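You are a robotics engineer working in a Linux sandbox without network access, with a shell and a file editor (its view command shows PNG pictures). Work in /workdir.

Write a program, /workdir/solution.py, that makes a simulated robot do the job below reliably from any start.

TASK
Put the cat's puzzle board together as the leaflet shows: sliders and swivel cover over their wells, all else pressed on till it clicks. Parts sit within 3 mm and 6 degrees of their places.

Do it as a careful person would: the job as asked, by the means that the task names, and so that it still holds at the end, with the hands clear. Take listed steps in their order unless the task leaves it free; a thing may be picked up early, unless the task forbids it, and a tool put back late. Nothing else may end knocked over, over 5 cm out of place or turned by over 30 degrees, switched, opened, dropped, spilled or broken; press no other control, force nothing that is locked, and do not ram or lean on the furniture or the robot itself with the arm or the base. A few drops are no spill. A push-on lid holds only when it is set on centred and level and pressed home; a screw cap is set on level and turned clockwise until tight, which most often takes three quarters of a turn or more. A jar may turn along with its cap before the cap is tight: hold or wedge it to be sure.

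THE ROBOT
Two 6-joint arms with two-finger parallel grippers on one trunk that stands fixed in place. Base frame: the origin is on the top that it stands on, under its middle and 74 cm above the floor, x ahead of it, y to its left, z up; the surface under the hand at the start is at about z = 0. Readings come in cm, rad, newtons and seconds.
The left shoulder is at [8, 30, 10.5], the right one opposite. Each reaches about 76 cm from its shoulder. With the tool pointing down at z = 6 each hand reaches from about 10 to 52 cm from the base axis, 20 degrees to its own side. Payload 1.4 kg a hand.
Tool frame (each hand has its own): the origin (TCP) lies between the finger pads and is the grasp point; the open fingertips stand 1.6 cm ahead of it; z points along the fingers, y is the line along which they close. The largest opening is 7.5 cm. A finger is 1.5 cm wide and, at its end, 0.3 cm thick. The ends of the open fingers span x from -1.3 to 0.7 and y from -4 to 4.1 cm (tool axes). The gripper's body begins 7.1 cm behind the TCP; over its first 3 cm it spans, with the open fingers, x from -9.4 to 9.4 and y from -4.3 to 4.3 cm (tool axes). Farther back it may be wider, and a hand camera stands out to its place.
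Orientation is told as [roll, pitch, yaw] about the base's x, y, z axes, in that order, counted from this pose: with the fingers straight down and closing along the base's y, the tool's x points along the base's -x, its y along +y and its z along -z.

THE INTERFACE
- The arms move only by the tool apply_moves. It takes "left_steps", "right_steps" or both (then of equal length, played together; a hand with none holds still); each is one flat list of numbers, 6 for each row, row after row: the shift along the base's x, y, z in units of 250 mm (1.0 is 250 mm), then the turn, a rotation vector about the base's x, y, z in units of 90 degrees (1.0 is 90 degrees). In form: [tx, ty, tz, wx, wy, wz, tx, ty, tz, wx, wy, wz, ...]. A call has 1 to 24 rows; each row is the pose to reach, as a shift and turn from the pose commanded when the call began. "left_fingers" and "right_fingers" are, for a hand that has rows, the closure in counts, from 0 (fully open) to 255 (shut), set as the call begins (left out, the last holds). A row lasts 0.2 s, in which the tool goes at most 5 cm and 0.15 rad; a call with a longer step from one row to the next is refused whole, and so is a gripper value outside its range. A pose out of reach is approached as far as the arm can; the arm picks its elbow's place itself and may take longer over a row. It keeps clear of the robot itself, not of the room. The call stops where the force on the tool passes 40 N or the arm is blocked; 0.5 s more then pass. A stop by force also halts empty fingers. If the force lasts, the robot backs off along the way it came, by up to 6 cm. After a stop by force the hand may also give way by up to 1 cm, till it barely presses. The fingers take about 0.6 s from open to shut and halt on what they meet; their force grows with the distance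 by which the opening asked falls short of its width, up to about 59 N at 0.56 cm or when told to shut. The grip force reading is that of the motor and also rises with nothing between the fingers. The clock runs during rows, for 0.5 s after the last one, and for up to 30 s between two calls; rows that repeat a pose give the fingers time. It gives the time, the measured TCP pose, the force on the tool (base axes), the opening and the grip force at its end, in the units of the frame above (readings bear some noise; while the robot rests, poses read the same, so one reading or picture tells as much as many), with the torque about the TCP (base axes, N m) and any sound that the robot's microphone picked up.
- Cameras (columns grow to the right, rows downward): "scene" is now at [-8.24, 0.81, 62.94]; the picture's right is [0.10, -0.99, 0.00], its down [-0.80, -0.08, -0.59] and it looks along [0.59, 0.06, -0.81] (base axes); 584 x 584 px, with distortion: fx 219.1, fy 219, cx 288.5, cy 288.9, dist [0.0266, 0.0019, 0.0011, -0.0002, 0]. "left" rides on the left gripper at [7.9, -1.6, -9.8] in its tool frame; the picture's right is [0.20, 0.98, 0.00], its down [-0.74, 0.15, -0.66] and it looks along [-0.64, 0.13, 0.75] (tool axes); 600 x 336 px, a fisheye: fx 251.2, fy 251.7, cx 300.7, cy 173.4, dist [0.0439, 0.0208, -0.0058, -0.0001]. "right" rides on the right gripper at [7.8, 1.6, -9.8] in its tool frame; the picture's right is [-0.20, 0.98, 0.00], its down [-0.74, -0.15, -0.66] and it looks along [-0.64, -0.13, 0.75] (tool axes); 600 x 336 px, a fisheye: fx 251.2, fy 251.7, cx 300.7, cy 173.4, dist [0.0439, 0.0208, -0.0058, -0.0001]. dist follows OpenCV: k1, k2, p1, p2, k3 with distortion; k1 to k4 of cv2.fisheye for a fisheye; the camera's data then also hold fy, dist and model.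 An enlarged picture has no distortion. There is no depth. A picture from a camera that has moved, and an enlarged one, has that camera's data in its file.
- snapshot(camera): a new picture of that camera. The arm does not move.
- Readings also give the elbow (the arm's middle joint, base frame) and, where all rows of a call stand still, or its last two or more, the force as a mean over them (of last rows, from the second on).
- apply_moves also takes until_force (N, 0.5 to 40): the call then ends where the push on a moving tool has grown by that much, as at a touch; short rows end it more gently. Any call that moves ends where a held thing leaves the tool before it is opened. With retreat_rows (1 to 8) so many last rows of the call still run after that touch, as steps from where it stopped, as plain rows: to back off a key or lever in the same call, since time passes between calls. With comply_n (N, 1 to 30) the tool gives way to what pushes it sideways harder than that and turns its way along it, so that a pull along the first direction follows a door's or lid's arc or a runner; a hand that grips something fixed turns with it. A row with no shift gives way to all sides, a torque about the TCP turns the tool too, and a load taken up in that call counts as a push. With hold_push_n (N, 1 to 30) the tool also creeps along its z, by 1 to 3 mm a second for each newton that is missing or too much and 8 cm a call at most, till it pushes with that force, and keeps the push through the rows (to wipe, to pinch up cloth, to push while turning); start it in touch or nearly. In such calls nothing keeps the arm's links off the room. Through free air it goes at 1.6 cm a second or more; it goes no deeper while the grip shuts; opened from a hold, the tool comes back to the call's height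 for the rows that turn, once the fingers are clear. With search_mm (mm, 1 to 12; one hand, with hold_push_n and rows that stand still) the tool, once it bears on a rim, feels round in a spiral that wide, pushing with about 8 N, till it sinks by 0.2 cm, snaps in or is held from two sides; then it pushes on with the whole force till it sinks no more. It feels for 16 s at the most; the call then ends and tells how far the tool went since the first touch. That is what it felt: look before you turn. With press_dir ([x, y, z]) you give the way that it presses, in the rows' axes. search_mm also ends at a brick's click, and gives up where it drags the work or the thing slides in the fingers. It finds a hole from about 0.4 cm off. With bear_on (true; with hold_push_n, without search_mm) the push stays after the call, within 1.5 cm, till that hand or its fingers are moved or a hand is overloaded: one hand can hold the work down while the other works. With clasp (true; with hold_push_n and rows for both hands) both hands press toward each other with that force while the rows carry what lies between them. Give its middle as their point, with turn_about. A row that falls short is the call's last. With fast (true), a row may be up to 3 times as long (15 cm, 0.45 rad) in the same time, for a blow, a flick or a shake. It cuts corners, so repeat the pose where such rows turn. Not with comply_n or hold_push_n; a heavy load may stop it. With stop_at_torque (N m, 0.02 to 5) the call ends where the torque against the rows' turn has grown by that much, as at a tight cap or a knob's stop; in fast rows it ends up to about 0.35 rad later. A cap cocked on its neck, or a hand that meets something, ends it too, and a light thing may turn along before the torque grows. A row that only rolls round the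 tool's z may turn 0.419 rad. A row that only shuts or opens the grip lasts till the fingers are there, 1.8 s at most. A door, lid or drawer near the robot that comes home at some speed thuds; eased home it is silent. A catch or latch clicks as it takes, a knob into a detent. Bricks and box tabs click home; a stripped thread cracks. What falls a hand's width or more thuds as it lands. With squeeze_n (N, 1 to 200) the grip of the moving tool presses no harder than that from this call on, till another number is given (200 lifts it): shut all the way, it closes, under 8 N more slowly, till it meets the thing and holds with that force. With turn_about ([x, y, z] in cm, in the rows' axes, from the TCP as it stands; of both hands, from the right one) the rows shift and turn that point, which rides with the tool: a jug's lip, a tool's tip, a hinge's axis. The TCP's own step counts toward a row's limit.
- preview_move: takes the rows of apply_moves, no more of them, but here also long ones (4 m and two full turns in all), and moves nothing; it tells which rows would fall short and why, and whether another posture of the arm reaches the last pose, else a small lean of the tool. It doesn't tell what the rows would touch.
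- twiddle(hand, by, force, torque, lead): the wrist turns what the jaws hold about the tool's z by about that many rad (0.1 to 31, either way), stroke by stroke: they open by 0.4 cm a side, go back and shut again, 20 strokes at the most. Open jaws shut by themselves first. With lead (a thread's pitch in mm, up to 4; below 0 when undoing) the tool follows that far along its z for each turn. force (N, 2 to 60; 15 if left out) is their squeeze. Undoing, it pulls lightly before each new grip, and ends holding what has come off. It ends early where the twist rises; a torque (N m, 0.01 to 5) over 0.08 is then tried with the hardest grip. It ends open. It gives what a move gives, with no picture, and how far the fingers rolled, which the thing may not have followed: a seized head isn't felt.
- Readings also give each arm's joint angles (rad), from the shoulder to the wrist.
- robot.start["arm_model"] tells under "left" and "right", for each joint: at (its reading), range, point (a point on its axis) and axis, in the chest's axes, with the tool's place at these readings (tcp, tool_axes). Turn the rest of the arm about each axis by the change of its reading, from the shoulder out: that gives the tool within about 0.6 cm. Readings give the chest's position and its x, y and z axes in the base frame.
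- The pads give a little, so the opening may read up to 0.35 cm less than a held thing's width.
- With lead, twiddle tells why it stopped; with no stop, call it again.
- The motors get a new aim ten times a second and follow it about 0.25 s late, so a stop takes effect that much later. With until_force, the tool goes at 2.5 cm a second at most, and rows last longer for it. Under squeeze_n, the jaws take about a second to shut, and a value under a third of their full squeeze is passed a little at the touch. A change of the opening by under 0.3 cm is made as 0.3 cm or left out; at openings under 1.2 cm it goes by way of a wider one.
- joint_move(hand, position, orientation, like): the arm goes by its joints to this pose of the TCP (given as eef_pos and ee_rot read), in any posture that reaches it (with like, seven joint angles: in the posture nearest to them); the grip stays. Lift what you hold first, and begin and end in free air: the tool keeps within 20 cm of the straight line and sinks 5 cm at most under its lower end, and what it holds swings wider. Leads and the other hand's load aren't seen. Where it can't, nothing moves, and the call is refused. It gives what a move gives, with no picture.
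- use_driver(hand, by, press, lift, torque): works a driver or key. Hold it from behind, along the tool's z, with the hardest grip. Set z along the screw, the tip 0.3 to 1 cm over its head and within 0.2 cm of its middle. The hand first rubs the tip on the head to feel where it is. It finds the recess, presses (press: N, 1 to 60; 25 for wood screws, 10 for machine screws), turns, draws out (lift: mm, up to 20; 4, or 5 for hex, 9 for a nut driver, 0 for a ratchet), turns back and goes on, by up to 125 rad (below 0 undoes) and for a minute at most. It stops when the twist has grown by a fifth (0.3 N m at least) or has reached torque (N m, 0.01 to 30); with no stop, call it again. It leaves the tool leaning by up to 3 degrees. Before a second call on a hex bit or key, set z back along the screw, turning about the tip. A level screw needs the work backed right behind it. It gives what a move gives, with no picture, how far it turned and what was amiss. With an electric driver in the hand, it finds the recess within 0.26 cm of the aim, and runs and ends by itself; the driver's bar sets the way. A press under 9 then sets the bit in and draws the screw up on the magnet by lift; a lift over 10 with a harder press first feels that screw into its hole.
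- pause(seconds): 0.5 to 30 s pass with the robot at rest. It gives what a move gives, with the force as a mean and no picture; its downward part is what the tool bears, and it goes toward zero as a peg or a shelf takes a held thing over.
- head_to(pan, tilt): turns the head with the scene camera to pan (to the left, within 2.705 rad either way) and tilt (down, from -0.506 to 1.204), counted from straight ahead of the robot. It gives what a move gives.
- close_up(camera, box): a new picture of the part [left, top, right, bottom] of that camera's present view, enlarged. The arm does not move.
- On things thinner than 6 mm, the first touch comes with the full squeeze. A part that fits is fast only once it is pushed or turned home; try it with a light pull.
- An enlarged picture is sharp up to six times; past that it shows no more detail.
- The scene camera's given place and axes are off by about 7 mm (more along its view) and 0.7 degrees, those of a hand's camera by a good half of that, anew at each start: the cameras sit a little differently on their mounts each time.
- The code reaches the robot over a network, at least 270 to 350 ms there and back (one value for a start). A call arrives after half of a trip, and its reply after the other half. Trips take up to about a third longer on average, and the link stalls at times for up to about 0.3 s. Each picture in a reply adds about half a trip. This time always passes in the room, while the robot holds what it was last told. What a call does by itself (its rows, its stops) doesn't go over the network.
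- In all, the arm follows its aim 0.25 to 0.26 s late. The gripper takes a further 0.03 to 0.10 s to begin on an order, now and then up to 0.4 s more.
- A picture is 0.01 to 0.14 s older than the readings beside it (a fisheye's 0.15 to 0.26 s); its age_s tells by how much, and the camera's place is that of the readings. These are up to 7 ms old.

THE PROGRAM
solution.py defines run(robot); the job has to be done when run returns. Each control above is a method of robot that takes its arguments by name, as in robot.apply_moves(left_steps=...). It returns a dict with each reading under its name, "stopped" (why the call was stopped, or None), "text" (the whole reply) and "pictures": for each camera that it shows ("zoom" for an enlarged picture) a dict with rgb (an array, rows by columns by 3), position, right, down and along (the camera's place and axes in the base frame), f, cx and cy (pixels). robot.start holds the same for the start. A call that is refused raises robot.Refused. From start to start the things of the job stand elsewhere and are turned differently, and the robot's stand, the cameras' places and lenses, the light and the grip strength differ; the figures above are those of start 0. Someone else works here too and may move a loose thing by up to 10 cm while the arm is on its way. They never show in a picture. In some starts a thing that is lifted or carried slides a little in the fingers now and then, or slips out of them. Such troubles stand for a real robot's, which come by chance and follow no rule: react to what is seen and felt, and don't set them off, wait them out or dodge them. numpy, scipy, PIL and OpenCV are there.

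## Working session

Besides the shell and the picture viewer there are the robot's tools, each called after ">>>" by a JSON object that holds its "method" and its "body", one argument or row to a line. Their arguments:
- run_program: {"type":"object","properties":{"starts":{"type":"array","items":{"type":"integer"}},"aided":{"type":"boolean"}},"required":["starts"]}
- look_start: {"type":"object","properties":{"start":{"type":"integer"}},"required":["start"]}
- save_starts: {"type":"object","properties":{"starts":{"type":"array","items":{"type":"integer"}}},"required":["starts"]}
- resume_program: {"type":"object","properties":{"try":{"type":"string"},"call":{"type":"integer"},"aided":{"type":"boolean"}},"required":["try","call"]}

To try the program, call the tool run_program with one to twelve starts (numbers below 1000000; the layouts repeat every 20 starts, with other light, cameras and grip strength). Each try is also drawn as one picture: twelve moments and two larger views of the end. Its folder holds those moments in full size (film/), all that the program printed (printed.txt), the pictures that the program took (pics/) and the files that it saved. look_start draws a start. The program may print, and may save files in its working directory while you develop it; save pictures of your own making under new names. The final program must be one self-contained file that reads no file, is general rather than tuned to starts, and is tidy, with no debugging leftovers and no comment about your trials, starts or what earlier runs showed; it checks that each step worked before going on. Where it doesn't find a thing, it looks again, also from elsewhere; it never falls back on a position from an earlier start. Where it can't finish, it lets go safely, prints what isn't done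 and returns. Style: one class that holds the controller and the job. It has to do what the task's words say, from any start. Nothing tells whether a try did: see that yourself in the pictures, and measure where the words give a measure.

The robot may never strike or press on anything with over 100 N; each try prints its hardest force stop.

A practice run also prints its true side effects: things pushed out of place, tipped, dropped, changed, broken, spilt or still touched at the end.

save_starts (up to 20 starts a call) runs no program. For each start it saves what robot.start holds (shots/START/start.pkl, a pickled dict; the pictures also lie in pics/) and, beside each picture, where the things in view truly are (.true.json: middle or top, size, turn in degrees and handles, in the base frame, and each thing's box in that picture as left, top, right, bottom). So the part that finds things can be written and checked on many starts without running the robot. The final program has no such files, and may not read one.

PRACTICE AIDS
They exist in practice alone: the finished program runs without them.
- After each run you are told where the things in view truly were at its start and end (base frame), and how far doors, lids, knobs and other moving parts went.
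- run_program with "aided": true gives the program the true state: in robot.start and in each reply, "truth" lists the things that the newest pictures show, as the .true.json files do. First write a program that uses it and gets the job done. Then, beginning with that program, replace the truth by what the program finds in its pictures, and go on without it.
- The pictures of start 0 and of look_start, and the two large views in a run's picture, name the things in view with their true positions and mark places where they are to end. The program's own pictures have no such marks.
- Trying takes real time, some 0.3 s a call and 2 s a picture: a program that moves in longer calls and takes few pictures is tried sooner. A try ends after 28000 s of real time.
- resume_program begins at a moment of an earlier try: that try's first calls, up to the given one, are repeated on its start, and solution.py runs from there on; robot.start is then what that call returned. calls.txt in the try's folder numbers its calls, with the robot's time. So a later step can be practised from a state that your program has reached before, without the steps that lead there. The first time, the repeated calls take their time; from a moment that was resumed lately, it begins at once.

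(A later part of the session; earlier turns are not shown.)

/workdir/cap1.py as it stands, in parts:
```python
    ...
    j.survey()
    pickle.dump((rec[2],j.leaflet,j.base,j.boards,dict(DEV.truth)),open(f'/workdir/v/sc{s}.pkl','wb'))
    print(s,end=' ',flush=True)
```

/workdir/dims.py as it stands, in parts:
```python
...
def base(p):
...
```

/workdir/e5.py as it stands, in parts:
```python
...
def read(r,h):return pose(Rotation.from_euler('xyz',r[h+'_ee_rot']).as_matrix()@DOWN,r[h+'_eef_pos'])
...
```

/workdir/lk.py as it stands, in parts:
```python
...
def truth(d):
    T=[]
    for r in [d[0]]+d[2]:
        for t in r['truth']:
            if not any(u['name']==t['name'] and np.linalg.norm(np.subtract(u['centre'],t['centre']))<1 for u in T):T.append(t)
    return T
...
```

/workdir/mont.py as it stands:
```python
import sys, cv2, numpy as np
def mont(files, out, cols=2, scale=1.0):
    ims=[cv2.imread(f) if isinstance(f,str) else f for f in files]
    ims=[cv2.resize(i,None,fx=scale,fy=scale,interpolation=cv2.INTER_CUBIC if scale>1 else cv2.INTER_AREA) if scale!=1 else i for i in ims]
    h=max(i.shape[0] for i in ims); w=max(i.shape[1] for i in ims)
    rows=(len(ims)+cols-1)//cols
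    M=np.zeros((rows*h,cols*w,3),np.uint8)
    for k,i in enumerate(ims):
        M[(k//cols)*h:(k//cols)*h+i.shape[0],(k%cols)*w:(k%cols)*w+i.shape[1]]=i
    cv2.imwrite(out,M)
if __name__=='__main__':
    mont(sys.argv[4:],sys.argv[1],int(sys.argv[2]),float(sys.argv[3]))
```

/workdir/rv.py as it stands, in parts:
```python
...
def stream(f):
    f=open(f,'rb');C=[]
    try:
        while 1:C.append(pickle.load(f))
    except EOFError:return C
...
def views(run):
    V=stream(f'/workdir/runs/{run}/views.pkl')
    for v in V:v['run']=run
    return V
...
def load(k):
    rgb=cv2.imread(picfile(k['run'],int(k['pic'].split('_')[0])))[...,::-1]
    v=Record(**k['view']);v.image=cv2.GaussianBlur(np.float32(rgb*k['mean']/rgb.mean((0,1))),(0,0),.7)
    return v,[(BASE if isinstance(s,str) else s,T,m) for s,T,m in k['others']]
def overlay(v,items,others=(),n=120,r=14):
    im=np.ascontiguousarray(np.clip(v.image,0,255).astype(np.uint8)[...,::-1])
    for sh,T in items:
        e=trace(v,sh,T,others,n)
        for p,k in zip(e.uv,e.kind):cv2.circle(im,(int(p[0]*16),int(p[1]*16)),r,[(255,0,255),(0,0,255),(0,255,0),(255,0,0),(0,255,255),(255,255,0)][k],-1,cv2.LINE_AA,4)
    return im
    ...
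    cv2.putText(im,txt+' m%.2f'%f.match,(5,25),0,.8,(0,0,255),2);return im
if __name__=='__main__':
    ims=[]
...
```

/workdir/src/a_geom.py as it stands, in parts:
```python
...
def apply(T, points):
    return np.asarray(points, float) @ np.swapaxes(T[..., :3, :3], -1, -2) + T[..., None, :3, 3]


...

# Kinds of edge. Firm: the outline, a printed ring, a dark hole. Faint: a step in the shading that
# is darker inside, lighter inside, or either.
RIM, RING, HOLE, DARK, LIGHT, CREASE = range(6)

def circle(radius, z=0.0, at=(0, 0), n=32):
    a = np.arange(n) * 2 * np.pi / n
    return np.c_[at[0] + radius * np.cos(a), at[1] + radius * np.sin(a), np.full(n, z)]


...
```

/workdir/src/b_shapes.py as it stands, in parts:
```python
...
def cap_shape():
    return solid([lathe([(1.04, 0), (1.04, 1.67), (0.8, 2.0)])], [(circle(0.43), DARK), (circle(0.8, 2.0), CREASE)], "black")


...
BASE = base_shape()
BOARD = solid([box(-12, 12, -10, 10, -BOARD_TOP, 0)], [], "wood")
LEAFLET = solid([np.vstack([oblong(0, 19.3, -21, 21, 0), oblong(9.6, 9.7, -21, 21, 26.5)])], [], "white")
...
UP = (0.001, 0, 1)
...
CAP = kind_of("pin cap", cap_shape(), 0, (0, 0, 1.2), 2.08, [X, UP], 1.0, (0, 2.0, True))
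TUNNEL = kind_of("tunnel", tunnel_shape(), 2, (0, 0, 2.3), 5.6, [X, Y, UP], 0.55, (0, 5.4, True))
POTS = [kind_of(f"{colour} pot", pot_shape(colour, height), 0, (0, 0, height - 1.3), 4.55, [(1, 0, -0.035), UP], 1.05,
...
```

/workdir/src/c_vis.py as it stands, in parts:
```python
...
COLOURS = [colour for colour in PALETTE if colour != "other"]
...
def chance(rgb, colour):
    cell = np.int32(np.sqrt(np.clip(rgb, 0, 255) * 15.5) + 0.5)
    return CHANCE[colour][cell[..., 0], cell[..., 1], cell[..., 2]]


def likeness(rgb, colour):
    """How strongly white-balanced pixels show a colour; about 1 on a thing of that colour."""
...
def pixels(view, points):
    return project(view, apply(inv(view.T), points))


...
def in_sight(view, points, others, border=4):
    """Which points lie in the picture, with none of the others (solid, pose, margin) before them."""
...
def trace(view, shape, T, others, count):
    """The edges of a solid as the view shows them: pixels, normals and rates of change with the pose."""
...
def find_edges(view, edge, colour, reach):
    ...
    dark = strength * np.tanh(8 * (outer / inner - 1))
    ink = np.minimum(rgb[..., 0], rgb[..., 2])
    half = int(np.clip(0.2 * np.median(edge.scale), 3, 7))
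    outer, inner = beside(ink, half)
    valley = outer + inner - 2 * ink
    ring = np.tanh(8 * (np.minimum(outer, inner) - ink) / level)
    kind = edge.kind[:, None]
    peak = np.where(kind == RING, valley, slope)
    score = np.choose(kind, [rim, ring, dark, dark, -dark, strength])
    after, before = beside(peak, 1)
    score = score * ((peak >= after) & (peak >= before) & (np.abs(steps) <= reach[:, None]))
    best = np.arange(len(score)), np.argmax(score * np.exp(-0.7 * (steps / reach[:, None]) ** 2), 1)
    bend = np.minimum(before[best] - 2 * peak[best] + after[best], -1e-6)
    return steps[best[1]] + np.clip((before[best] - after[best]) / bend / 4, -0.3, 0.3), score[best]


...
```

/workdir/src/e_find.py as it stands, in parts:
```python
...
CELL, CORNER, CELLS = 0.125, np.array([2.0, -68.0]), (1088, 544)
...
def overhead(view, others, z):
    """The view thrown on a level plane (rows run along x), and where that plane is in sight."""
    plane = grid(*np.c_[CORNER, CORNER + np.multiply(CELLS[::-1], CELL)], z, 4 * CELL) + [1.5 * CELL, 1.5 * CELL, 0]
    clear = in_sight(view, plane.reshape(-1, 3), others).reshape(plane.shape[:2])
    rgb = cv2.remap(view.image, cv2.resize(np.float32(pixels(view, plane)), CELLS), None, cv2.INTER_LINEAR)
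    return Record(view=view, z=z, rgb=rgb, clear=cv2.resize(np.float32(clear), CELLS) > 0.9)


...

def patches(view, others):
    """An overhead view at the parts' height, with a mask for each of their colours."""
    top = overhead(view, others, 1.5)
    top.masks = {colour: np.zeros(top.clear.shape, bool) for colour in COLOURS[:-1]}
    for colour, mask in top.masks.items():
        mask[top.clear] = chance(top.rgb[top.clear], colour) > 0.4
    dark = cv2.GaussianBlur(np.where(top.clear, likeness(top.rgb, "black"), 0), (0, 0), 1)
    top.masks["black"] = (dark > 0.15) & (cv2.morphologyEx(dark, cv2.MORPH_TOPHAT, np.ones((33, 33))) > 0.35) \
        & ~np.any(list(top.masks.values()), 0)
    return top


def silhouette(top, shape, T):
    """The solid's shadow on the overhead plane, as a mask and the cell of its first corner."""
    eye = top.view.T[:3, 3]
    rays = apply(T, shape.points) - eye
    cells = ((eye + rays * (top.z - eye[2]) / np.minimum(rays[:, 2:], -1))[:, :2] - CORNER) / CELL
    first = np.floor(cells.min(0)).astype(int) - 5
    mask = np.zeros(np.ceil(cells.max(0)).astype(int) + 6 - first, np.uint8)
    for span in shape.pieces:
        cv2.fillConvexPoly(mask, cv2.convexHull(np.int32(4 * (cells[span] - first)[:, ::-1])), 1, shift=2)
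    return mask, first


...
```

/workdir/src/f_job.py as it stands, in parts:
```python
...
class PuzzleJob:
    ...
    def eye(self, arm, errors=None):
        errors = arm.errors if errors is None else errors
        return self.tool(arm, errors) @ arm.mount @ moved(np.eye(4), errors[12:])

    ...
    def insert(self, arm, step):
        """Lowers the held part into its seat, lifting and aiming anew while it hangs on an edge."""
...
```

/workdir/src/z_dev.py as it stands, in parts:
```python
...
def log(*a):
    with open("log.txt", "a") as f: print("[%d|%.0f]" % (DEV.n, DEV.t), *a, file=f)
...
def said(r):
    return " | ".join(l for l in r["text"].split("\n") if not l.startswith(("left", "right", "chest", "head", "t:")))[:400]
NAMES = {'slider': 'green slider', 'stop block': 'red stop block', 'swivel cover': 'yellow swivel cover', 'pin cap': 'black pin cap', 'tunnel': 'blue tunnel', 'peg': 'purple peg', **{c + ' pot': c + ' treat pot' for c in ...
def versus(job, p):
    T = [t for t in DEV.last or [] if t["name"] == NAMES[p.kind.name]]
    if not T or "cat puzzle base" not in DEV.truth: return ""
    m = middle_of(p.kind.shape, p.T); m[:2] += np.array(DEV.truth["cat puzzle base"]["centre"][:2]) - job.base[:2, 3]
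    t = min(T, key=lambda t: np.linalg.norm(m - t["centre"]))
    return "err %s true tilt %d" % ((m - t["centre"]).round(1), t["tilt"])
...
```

View /workdir/runs/012_start0/film.png

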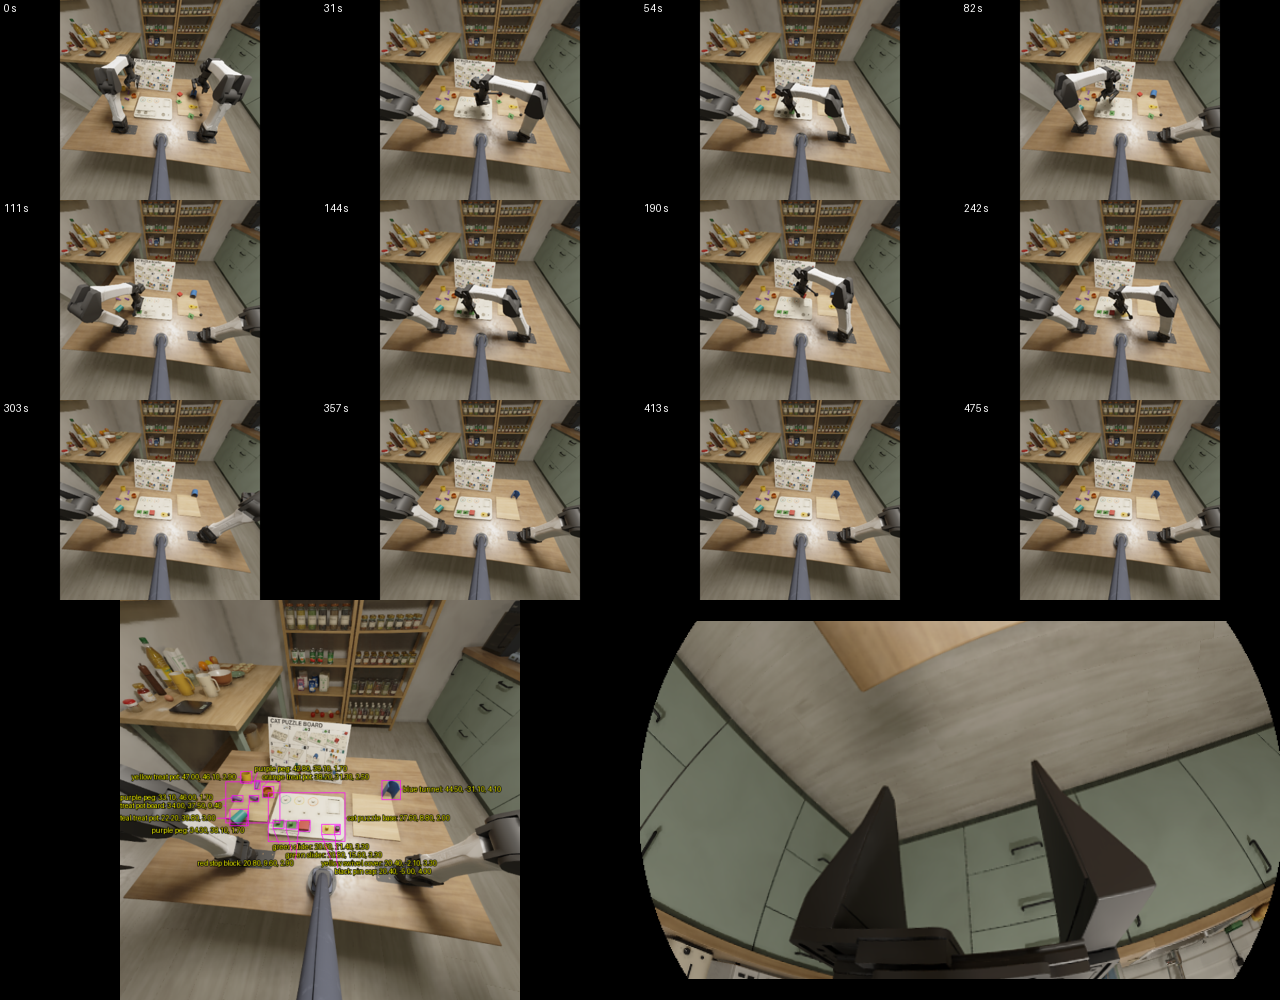

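```bash
cd /workdir; sed -i 's/if not l.startswith(("left", "right", "chest", "head", "t:"))/if not l.startswith(("left", "right", "chest", "head", "t:", "stops so far"))/' src/z_dev.py; sed -i "s/grep -v ' travel /grep -v 'said: stops so far[^|]*$\\\\| travel /" lg; cat lg; ./lg 012_start6 140 300 | grep -v 'locate.*white match 0.9\|locate.*white match 1\|locate.*white match 0.8' | grep -v '^ [tyop]'| cut -c1-150 | head -n 90
```

```text
#!/bin/bash
# ./lg run from to  -> log lines of calls from..to, without routine lines
awk -v a=${2:-0} -v b=${3:-9999} '/^\[/{split(substr($1,2),p,"|");n=p[1]+0} n>=a&&n<=b' runs/$1/log.txt | sed 's/np.float64//g; s/; the commanded pose now lies[^[]*//; s/the force on the tool changed by as much as was asked/touch/; s/  */ /g; s/\[ /[/g' | grep -v 'said: stops so far[^|]*$\| travel \|\] scan $' | cut -c1-${W:-170}
[144|254] locate right yellow match 0.99 share 0.80 surprise [0.8 0.3 0.1] mm [-0.2 -0.2 0. ] deg
[144|254] off [0.3 0.5 47.7] mm [-0.2 -0.3 -0. ] deg in base [10.84 -7.21 6.26]
[147|257] locate right yellow match 0.97 share 0.79 surprise [-0.1 0.1 0. ] mm [-0. 0.1 0. ] deg
[147|257] off [0.9 0.5 33. ] mm [-0.2 -0. -0.2] deg in base [10.84 -7.11 4.79]
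[150|259] locate right yellow match 0.97 share 0.79 surprise [-0.1 0. 0. ] mm [0. 0. -0.] deg
[150|259] off [-0.3 -0.7 25.2] mm [-0. -0. 0.1] deg in base [10.96 -7.25 4.02]
[151|264] lowered [0.6 0.6 -0. ] mm [0. 0.2 0.1] deg [1.7, 2.6, 3.5]
[153|264] locate right yellow match 0.89 share 0.75 surprise [0.2 -0.1 -0.2] mm [0.1 0. 0.2] deg
[153|264] off [1.1 -0. -0.1] mm [0.3 0.2 0.3] deg in base [10.9 -7.11 1.5 ]
[157|268] measure swivel cover m0.95 [-0.3 0.6 0.3] mm [-0.3 -0.1 -0. ] deg
[157|268] DONE swivel cover
[159|272] plan pin cap direct 0.5 best 0.5 1 pick 0.4 lean 3 None
[161|275] locate right black match 0.61 share 1.00 surprise [0.8 0.7 0.4] mm [0.2 -0.1 -0. ] deg
[163|279] at grasp [-0.1 0.7 -1.5] mm [-0.2 0.1 -0.1] deg None [0.0, 0.1, 0.4]
[164|280] gripped pin cap 2.0
[168|285] locate right black match 0.87 share 0.63 surprise [0.8 0.9 -3.3] mm [-4.4 2.7 0.2] deg
[168|285] off [0.8 1.6 31. ] mm [-4.2 2.5 0. ] deg in base [13.58 -7.09 5.3 ]
[171|288] locate right black match 0.89 share 0.62 surprise [0.3 0.1 -0.6] mm [-2.6 2.1 0.4] deg
[171|288] off [0.3 0.2 21. ] mm [-2.7 2. 0. ] deg in base [13.74 -7.14 4.3 ]
[174|291] locate right black match 0.88 share 0.62 surprise [0. -0. -0.1] mm [-0.5 0.4 0.1] deg
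[174|291] off [0.3 -0.8 13.7] mm [-0.7 0.6 0. ] deg in base [13.87 -7.17 3.57]
[175|294] said: stopped in row 7 (right hand): touch
[175|294] lowered [-1.6 0.5 8.1] mm [0.2 -0.1 0. ] deg [-3.8, -2.1, 0.3]
[177|294] locate right black match 0.89 share 0.62 surprise [-0.1 -0.1 0. ] mm [-0.2 0.3 -0. ] deg
[177|294] off [-0.8 -0.5 8.1] mm [-0. 0.3 -0. ] deg in base [13.86 -7.28 3.01]
[180|297] locate right black match 0.97 share 0.62 surprise [-0.5 -0.3 0.3] mm [-0.7 1. 0. ] deg
[180|297] off [-0.8 0.3 27.5] mm [-0.7 0.9 -0. ] deg in base [13.76 -7.26 4.95]
[183|299] locate right black match 0.98 share 0.62 surprise [-0.1 -0.1 0.1] mm [-0.6 0.3 0.2] deg
[183|299] off [-0.8 0.4 22.2] mm [-0.8 0.8 0. ] deg in base [13.75 -7.28 4.42]
[186|302] locate right black match 0.97 share 0.61 surprise [-0.4 -0.2 0.2] mm [-0.5 0.6 -0. ] deg
[186|302] off [0.3 -0.3 12.5] mm [-0.5 0.5 0. ] deg in base [13.82 -7.17 3.45]
[187|305] said: stopped in row 6 (right hand): touch
[187|305] lowered [-1.8 -0.3 8.9] mm [0. -0.2 0.1] deg [-1.7, -2.7, 0.1]
[189|305] locate right black match 0.94 share 0.61 surprise [-0.2 -0.1 0.1] mm [-0. 0.3 -0.3] deg
[189|305] off [-1.4 -1.1 8.8] mm [-0. 0.3 -0. ] deg in base [13.9 -7.33 3.08]
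[192|308] locate right black match 0.94 share 0.61 surprise [0.2 0.2 -0.1] mm [0.4 -0.5 0.1] deg
[192|308] off [1.1 0.9 27.9] mm [0.7 -0.6 0. ] deg in base [13.72 -7.1 4.99]
[195|311] locate right black match 0.98 share 0.62 surprise [-0. 0. -0.] mm [0. 0.2 0.1] deg
[195|311] off [0.3 0.1 21.9] mm [0.2 0.1 -0. ] deg in base [13.79 -7.17 4.39]
[198|313] locate right black match 0.95 share 0.61 surprise [-0.2 -0.1 0.1] mm [-0.3 0.2 -0.3] deg
[198|313] off [0.8 -0.4 12.6] mm [-0.6 0.6 -0. ] deg in base [13.84 -7.11 3.46]
[199|317] said: stopped in row 6 (right hand): touch
[199|317] lowered [0.8 -0.7 10. ] mm [0.1 -0.3 -0. ] deg [-3.5, -2.8, 0.9]
[201|317] locate right black match 0.95 share 0.61 surprise [0. 0. 0.] mm [0.4 -0.2 0.1] deg
[201|317] off [0.5 -0.6 9.8] mm [0.5 -0.5 0. ] deg in base [13.87 -7.17 3.18]
[204|319] locate right black match 0.98 share 0.61 surprise [0. 0.1 -0. ] mm [0.1 0.2 -0.2] deg
[204|319] off [2.1 0.4 27.1] mm [0.2 0. -0. ] deg in base [13.76 -6.98 4.92]
[207|322] locate right black match 0.97 share 0.61 surprise [0.1 0.1 -0.1] mm [-0.1 0.1 -0.1] deg
[207|322] off [-0.2 1. 21.1] mm [0.1 0.3 -0. ] deg in base [13.7 -7.21 4.31]
[210|325] locate right black match 0.96 share 0.61 surprise [0. 0. -0.] mm [0.2 -0.2 0.2] deg
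[210|325] off [-0.4 1.7 13.8] mm [0.3 -0.2 0. ] deg in base [13.64 -7.24 3.58]
[211|328] said: stopped in row 6 (right hand): touch
[211|328] lowered [-1.2 1.3 9.5] mm [-0.1 -0.1 -0.4] deg [-2.6, -3.3, 0.1]
[213|328] locate right black match 0.92 share 0.60 surprise [-0.1 -0. 0.1] mm [0.2 0.1 -0. ] deg
[213|328] off [-1.1 0.7 9.3] mm [0.1 0.2 -0. ] deg in base [13.72 -7.31 3.13]
[216|331] locate right black match 0.97 share 0.61 surprise [-0.1 -0.1 0. ] mm [-0.4 0.3 -0.1] deg
[216|331] off [0.2 1.5 25.8] mm [-0.3 0.3 -0. ] deg in base [13.65 -7.18 4.78]
[219|333] locate right black match 0.96 share 0.61 surprise [0. 0. -0.] mm [-0.3 0.1 -0.2] deg
[219|333] off [-0.7 -0.4 21.8] mm [-0.7 0.1 -0. ] deg in base [13.83 -7.27 4.38]
[222|336] locate right black match 0.95 share 0.61 surprise [-0. -0. 0.] mm [0. 0. -0.2] deg
[222|336] off [-0.9 0.3 13.7] mm [0.1 -0.2 0. ] deg in base [13.77 -7.3 3.57]
[223|339] said: stopped in row 7 (right hand): touch
[223|339] lowered [-2.9 -0. 8.6] mm [0. -0.2 0.1] deg [-2.8, -2.4, -0.2]
[225|339] locate right black match 0.94 share 0.61 surprise [-0.1 -0.1 0.1] mm [0.1 -0. -0.4] deg
[225|339] off [-2.3 -1.3 8.8] mm [0.2 -0.1 0. ] deg in base [13.93 -7.44 3.08]
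[228|342] locate right black match 0.96 share 0.61 surprise [0. 0. -0.] mm [-0. 0.2 -0.3] deg
[228|342] off [0.4 1.1 26.2] mm [0.2 0.1 -0. ] deg in base [13.7 -7.15 4.83]
[231|345] locate right black match 0.96 share 0.61 surprise [-0. -0. 0.] mm [-0.1 -0. -0.5] deg
[231|345] off [0.7 -0.9 22.3] mm [-0. -0.1 0. ] deg in base [13.89 -7.13 4.43]
[234|348] locate right black match 0.96 share 0.61 surprise [0.1 0.1 -0.1] mm [0.5 -0.1 -0.3] deg
[234|348] off [0.8 -0.6 14.2] mm [0.5 -0.2 -0. ] deg in base [13.87 -7.13 3.62]
[235|351] said: stopped in row 8 (right hand): touch
[235|351] lowered [-2.6 -2.9 8. ] mm [-0.1 -0. 0. ] deg [-2.9, -1.6, -0.1]
[237|351] locate right black match 0.90 share 0.62 surprise [-0. -0. 0.] mm [0. -0.2 0.2] deg
[237|351] off [-2.2 -3.3 7.7] mm [-0. -0.2 0. ] deg in base [14.12 -7.42 2.97]
[238|354] SETBACK the pin cap doesn't go into its seat
[241|358] locate right black match 0.95 share 0.61 surprise [-0.1 0. 0. ] mm [-0.1 0.4 -0.6] deg
[243|362] set down [0.6 -0.5 0.9] mm [0.5 0. -0.3] deg None [-1.9, 1.2, 12.8]
[248|370] base match 1.00 [0.2 -0. -0. ] mm [0. 0. 0.] deg
[252|382] scan
[253|382] plan pin cap direct 0.4 best 0.4 1 pick 0.3 lean 1 None
[255|388] locate right black match 0.50 share 1.00 surprise [-0.7 2.4 0.6] mm [0.1 0. 0. ] deg
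[257|392] at grasp [-0.2 -0.4 0.2] mm [-0. -0.3 -0.1] deg None [-0.3, -0.6, 0.3]
[258|393] gripped pin cap 2.5
[259|394] SETBACK the fingers didn't close on the pin cap
[264|404] base match 1.00 [-0. -0. -0.] mm [0. 0. 0.] deg
[268|416] scan
[269|416] plan pin cap direct 0.4 best 0.4 1 pick 0.3 lean 2 None
[271|422] locate right black match 0.47 share 1.00 surprise [1. -1.1 -0. ] mm [0.1 0.2 -0.1] deg
[273|426] at grasp [-0.5 -1.4 0.8] mm [-0.1 0.1 0.4] deg None [-1.0, 0.2, -0.2]
```

```bash
cd /workdir; python3 rv.py 4 0.5 012_start6:159,161,168,177,253,255,269,271 012_start0:147,150,157,166
```

```text
(no output)
```

View /workdir/v/a.png

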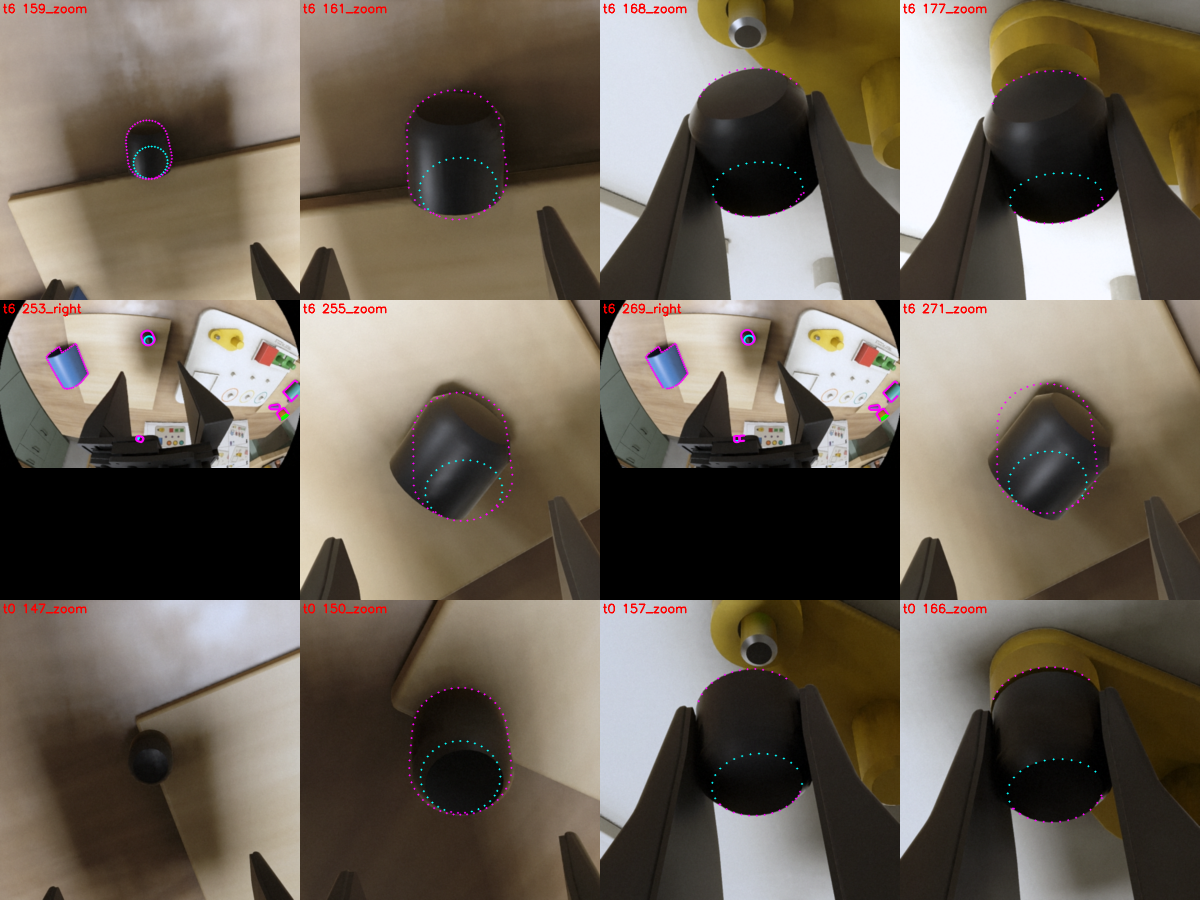

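```bash
cd /workdir; cat > t8.py <<'E'
exec(open('/workdir/rv.py').read().split("if __name__")[0])
ims=[]
for run,ns in(('012_start0',(150,157,172)),('012_start6',(168,255,161)),('012_start2',None),('012_start12',None)):
    V=[k for k in views(run) if k['items'] and k['items'][0][0]=='black' and k['more'][0]!='scan']
    V=[k for k in V if k['n'] in ns] if ns else [V[0],V[1],V[-1]]
    for k in V:
        v,o=load(k);T=k['items'][0][2];c=pixels(v,apply(T,[CAP.shape.middle]))[0].astype(int)
        im=np.ascontiguousarray(np.clip(255*(np.clip(v.image,0,255)/90)**.7,0,255).astype(np.uint8)[...,::-1])
        e=trace(v,CAP.shape,T,o,40)
        for p in e.uv:cv2.circle(im,(int(p[0]*16),int(p[1]*16)),20,(0,0,255),-1,cv2.LINE_AA,4)
        ims.append(cv2.getRectSubPix(im,(380,380),tuple(map(float,c))))
mont(ims,'v/a.png',4,.8)
E
python3 t8.py
```

```text
(no output)
```

View /workdir/v/a.png

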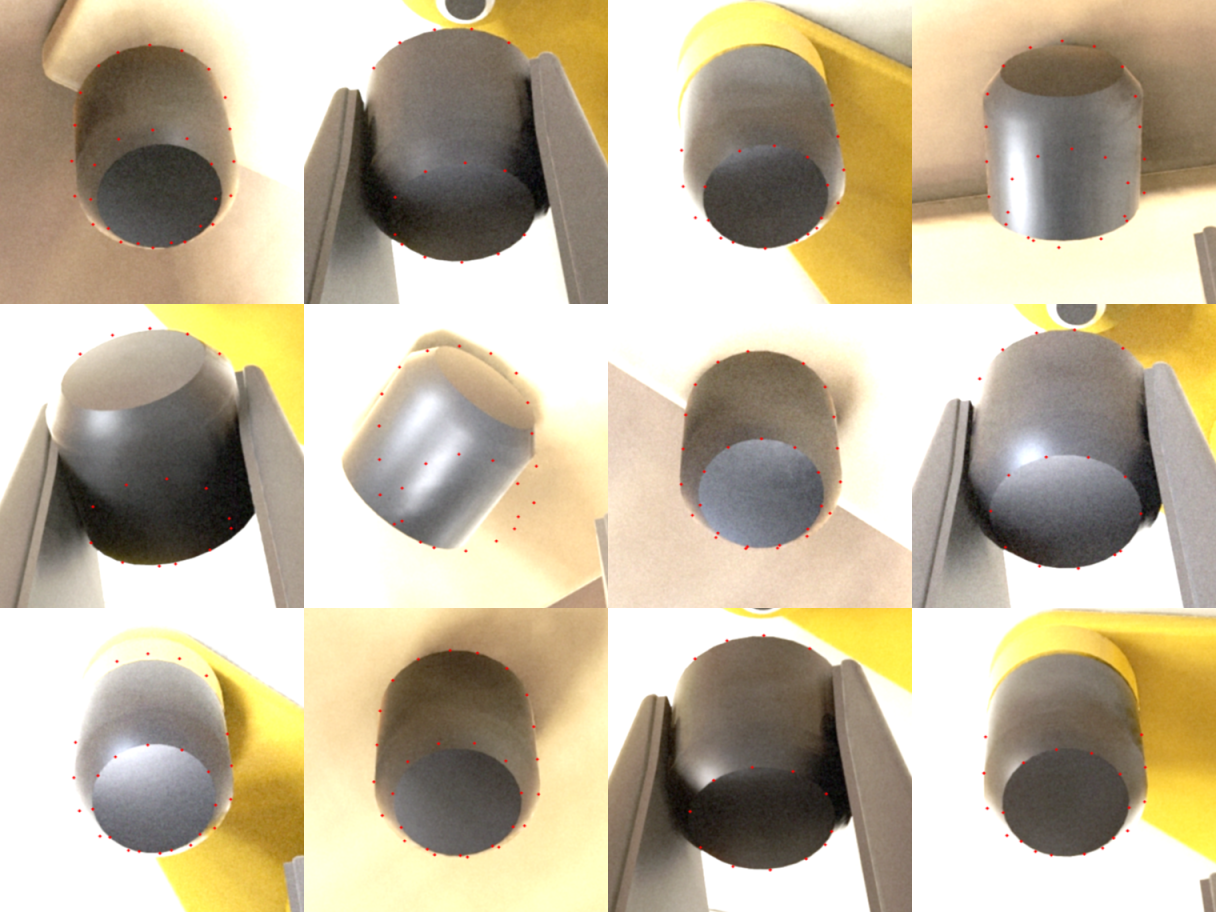

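```bash
cd /workdir; cat > cap2.py <<'E'
exec(open('/workdir/rv.py').read().split("if __name__")[0])
def cases():
    for s in range(20):
        (view,hidden),leaf,base,boards,truth=pickle.load(open(f'v/sc{s}.pkl','rb'))
        c=np.array(truth['black pin cap']['centre']);c[:2]+=base[:2,3]-truth['cat puzzle base']['centre'][:2]
        yield 's%d'%s,view,hidden+[(LEAFLET,leaf,.3)],[(BASE,base)]+[(BOARD,T) for T in boards],c,truth['black pin cap']
    for run in sorted(glob.glob('runs/01[2-9]_*')):
        run=run[5:];C=stream(f'runs/{run}/calls.pkl')
        for k in views(run):
            if k['more'][0]!='scan' or 'pin cap' not in k['more'][1]:continue
            tr={t['name']:t for t in C[k['n']-1][2].get('truth',[])}
            if 'black pin cap' not in tr or C[k['n']-1][1]['camera']=='scene':continue
            v,o=load(k);G=k['more'][2];t=tr['black pin cap'];c=np.array(t['centre'])
            b=[t for x in C[:12] for t in x[2].get('truth',[]) if t['name']=='cat puzzle base'][0]
            c[:2]+=G[0][:2,3]-b['centre'][:2]
            if in_sight(v,c[None],o,20)[0]:yield run[1:3]+'.'+run[9:]+':%d'%k['n'],v,o,[(BASE,G[0])]+[(BOARD,T) for T in G[1:]],c,t
if __name__=='__main__':
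    ims=[]
    for name,v,o,g,c,t in cases():
        print(name,t['tilt'],end='; ')
        top=overhead(v,o,1.5);eye=v.T[:3,3];p=eye+(c-eye)*(1.5-eye[2])/(c[2]-eye[2]);cell=(p[:2]-CORNER)/CELL
        im=cv2.getRectSubPix(top.rgb,(90,90),(cell[1],cell[0]));im=np.uint8(255*np.clip(im/200,0,1)**.6)[...,::-1].copy()
        cv2.putText(im,name,(1,10),0,.35,(0,0,255),1);ims.append(im)
    print(t);mont(ims,'v/a.png',10,1.4)
E
python3 cap2.py
```

```text
s0 0; s1 0; s2 0; s3 134; s4 0; s5 0; s6 90; s7 0; s8 0; s9 90; s10 0; s11 0; s12 0; s13 90; s14 0; s15 0; s16 90; s17 0; s18 0; s19 0; 12.0:60 0; 12.0:147 0; 12.0:148 0; 12.12:15 0; 12.12:137 0; 12.12:167 0; 12.2:167 0; 12.2:168 0; 12.2:175 0; 12.2:199 0; 12.2:200 0; 12.6:159 90; 12.6:252 90; 12.6:253 90; 12.6:268 90; 12.6:269 90; 12.6:284 90; 12.6:285 90; 12.6:299 90; 12.6:300 90; 12.6:314 90; 12.6:315 90; 12.6:330 90; 12.6:423 90; 12.6:424 90; 12.6:517 90; 12.6:518 90; {'name': 'black pin cap', 'centre': [30.5, -22.3, 1.8], 'size': [2.1, 2.1, 2.0], 'yaw': 105.0, 'tilt': 90, 'foot_top_z': [0.6, 3.1]}
```

View /workdir/v/a.png

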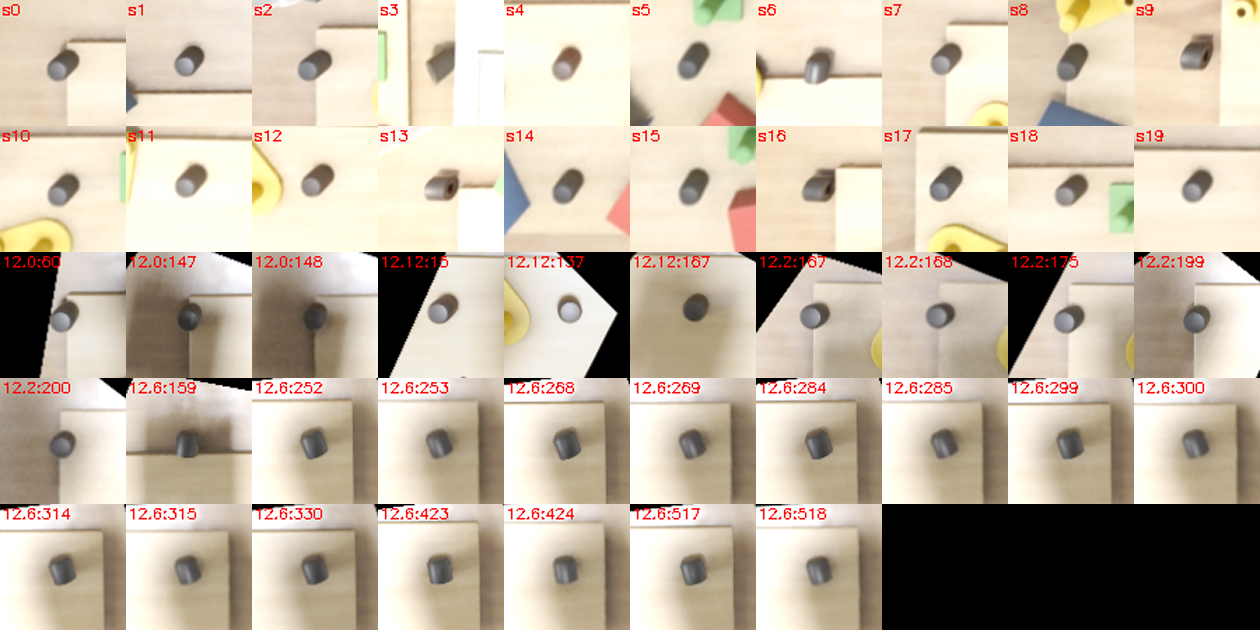

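```bash
cd /workdir; python3 - <<'E'
import re
def sub(f,a,b,n=1):
    s=open(f).read();assert s.count(a)>=1,(f,a);open(f,'w').write(s.replace(a,b) if n==0 else s.replace(a,b,n))
open('ed.py','w').write('''def sub(f,a,b,n=1):
    f='/workdir/src/'+[x for x in __import__('os').listdir('/workdir/src') if x.startswith(f+'_')][0]
    s=open(f).read();assert s.count(a)>=1,(f,a);assert n==0 or s.count(a)==1,('many',a);open(f,'w').write(s.replace(a,b))
def between(f,a,b,new):
    f='/workdir/src/'+[x for x in __import__('os').listdir('/workdir/src') if x.startswith(f+'_')][0]
    s=open(f).read();i=s.index(a);j=s.index(b,i) if b else len(s);open(f,'w').write(s[:i]+new+s[j:])
''')
E
python3 - <<'E'
import sys;sys.path.insert(0,'/workdir')
from ed import *
sub('b','''[X, Y, UP], 0.55, (0, 5.4, True))''','''[X, Y, UP], 0.55, (0, 5.4, True), [90])''')
sub('a','''# Kinds of edge. Firm: the outline, a printed ring, a dark hole. Faint: a step in the shading that
# is darker inside, lighter inside, or either.
RIM, RING, HOLE, DARK, LIGHT, CREASE = range(6)''','''# Kinds of edge. Firm: the outline, a printed ring, the border of a glossy face, a dark hole.
# Faint: a step in the shading that is darker inside, lighter inside, or either.
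RIM, RING, FACE, HOLE, DARK, LIGHT, CREASE = range(7)''')
sub('b','''[(circle(0.43), DARK), (circle(0.8, 2.0), CREASE)], "black")''','''
                 [(circle(0.43), DARK), (circle(1.04), FACE), (circle(0.8, 2.0), FACE)], "black")''')
sub('b',', \n',',\n')
sub('c','[rim, ring, dark, dark, -dark, strength]','[rim, ring, np.tanh(12 * sharp), dark, dark, -dark, strength]')
between('e','def patches(','def silhouette','''def patches(view, others):
    """An overhead view at the parts' height, with a mask for each of their colours."""
    top = overhead(view, others, 1.5)
    top.masks = {colour: np.zeros(top.clear.shape, bool) for colour in COLOURS}
    for colour, mask in top.masks.items():
        mask[top.clear] = chance(top.rgb[top.clear], colour) > 0.4
    return top


def dark_spots(top):
    """A mask of the small spots that are much darker than what lies round them, and how much darker."""
    dark = cv2.GaussianBlur(np.where(top.clear, likeness(top.rgb, "black"), -1), (0, 0), 1)
    dark = cv2.morphologyEx(dark, cv2.MORPH_OPEN, np.ones((7, 7)))
    spots = cv2.morphologyEx(dark, cv2.MORPH_TOPHAT, np.ones((27, 27)))
    return spots > np.maximum(0.5 * cv2.dilate(spots, np.ones((21, 21))), 0.15), spots


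''')
E
cd /workdir; sed -i 's/\[(255,0,255),(0,0,255),(0,255,0)/[(255,0,255),(0,0,255),(255,128,0),(0,255,0)/' rv.py
cat > cap3.py <<'E'
exec(open('/workdir/cap2.py').read().split("if __name__=='__main__':\n    ims")[0])
ims=[]
for name,v,o,g,c,t in cases():
    if name[:4]=='12.6' and int(name[5:])>255:continue
    top=overhead(v,o,1.5);eye=v.T[:3,3];p=eye+(c-eye)*(1.5-eye[2])/(c[2]-eye[2]);cell=(p[:2]-CORNER)/CELL
    for mode in (0,1):
        r,gr,b=np.moveaxis(top.rgb,-1,0)
        dark=np.log(200/(r+8)) if mode else likeness(top.rgb,'black')/.6
        dark=cv2.GaussianBlur(np.where(top.clear,dark,-1),(0,0),1)
        dark = cv2.morphologyEx(dark, cv2.MORPH_OPEN, np.ones((7, 7)))
        spots = cv2.morphologyEx(dark, cv2.MORPH_TOPHAT, np.ones((25, 25)))
        m=spots > np.maximum(0.5 * cv2.dilate(spots, np.ones((21, 21))), 0.2)
        im=cv2.getRectSubPix(np.float32(np.dstack([spots/1.5,spots/1.5,np.maximum(spots/1.5,m*1.)])),(70,70),(cell[1],cell[0]));im=np.uint8(255*np.clip(im,0,1))
        cv2.putText(im,name if mode else '%.2f'%spots[int(cell[0]),int(cell[1])],(1,10),0,.35,(0,255,0),1);ims.append(im)
mont(ims,'v/a.png',12,1.4)
E
python3 cap3.py
```

```text
(no output)
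```

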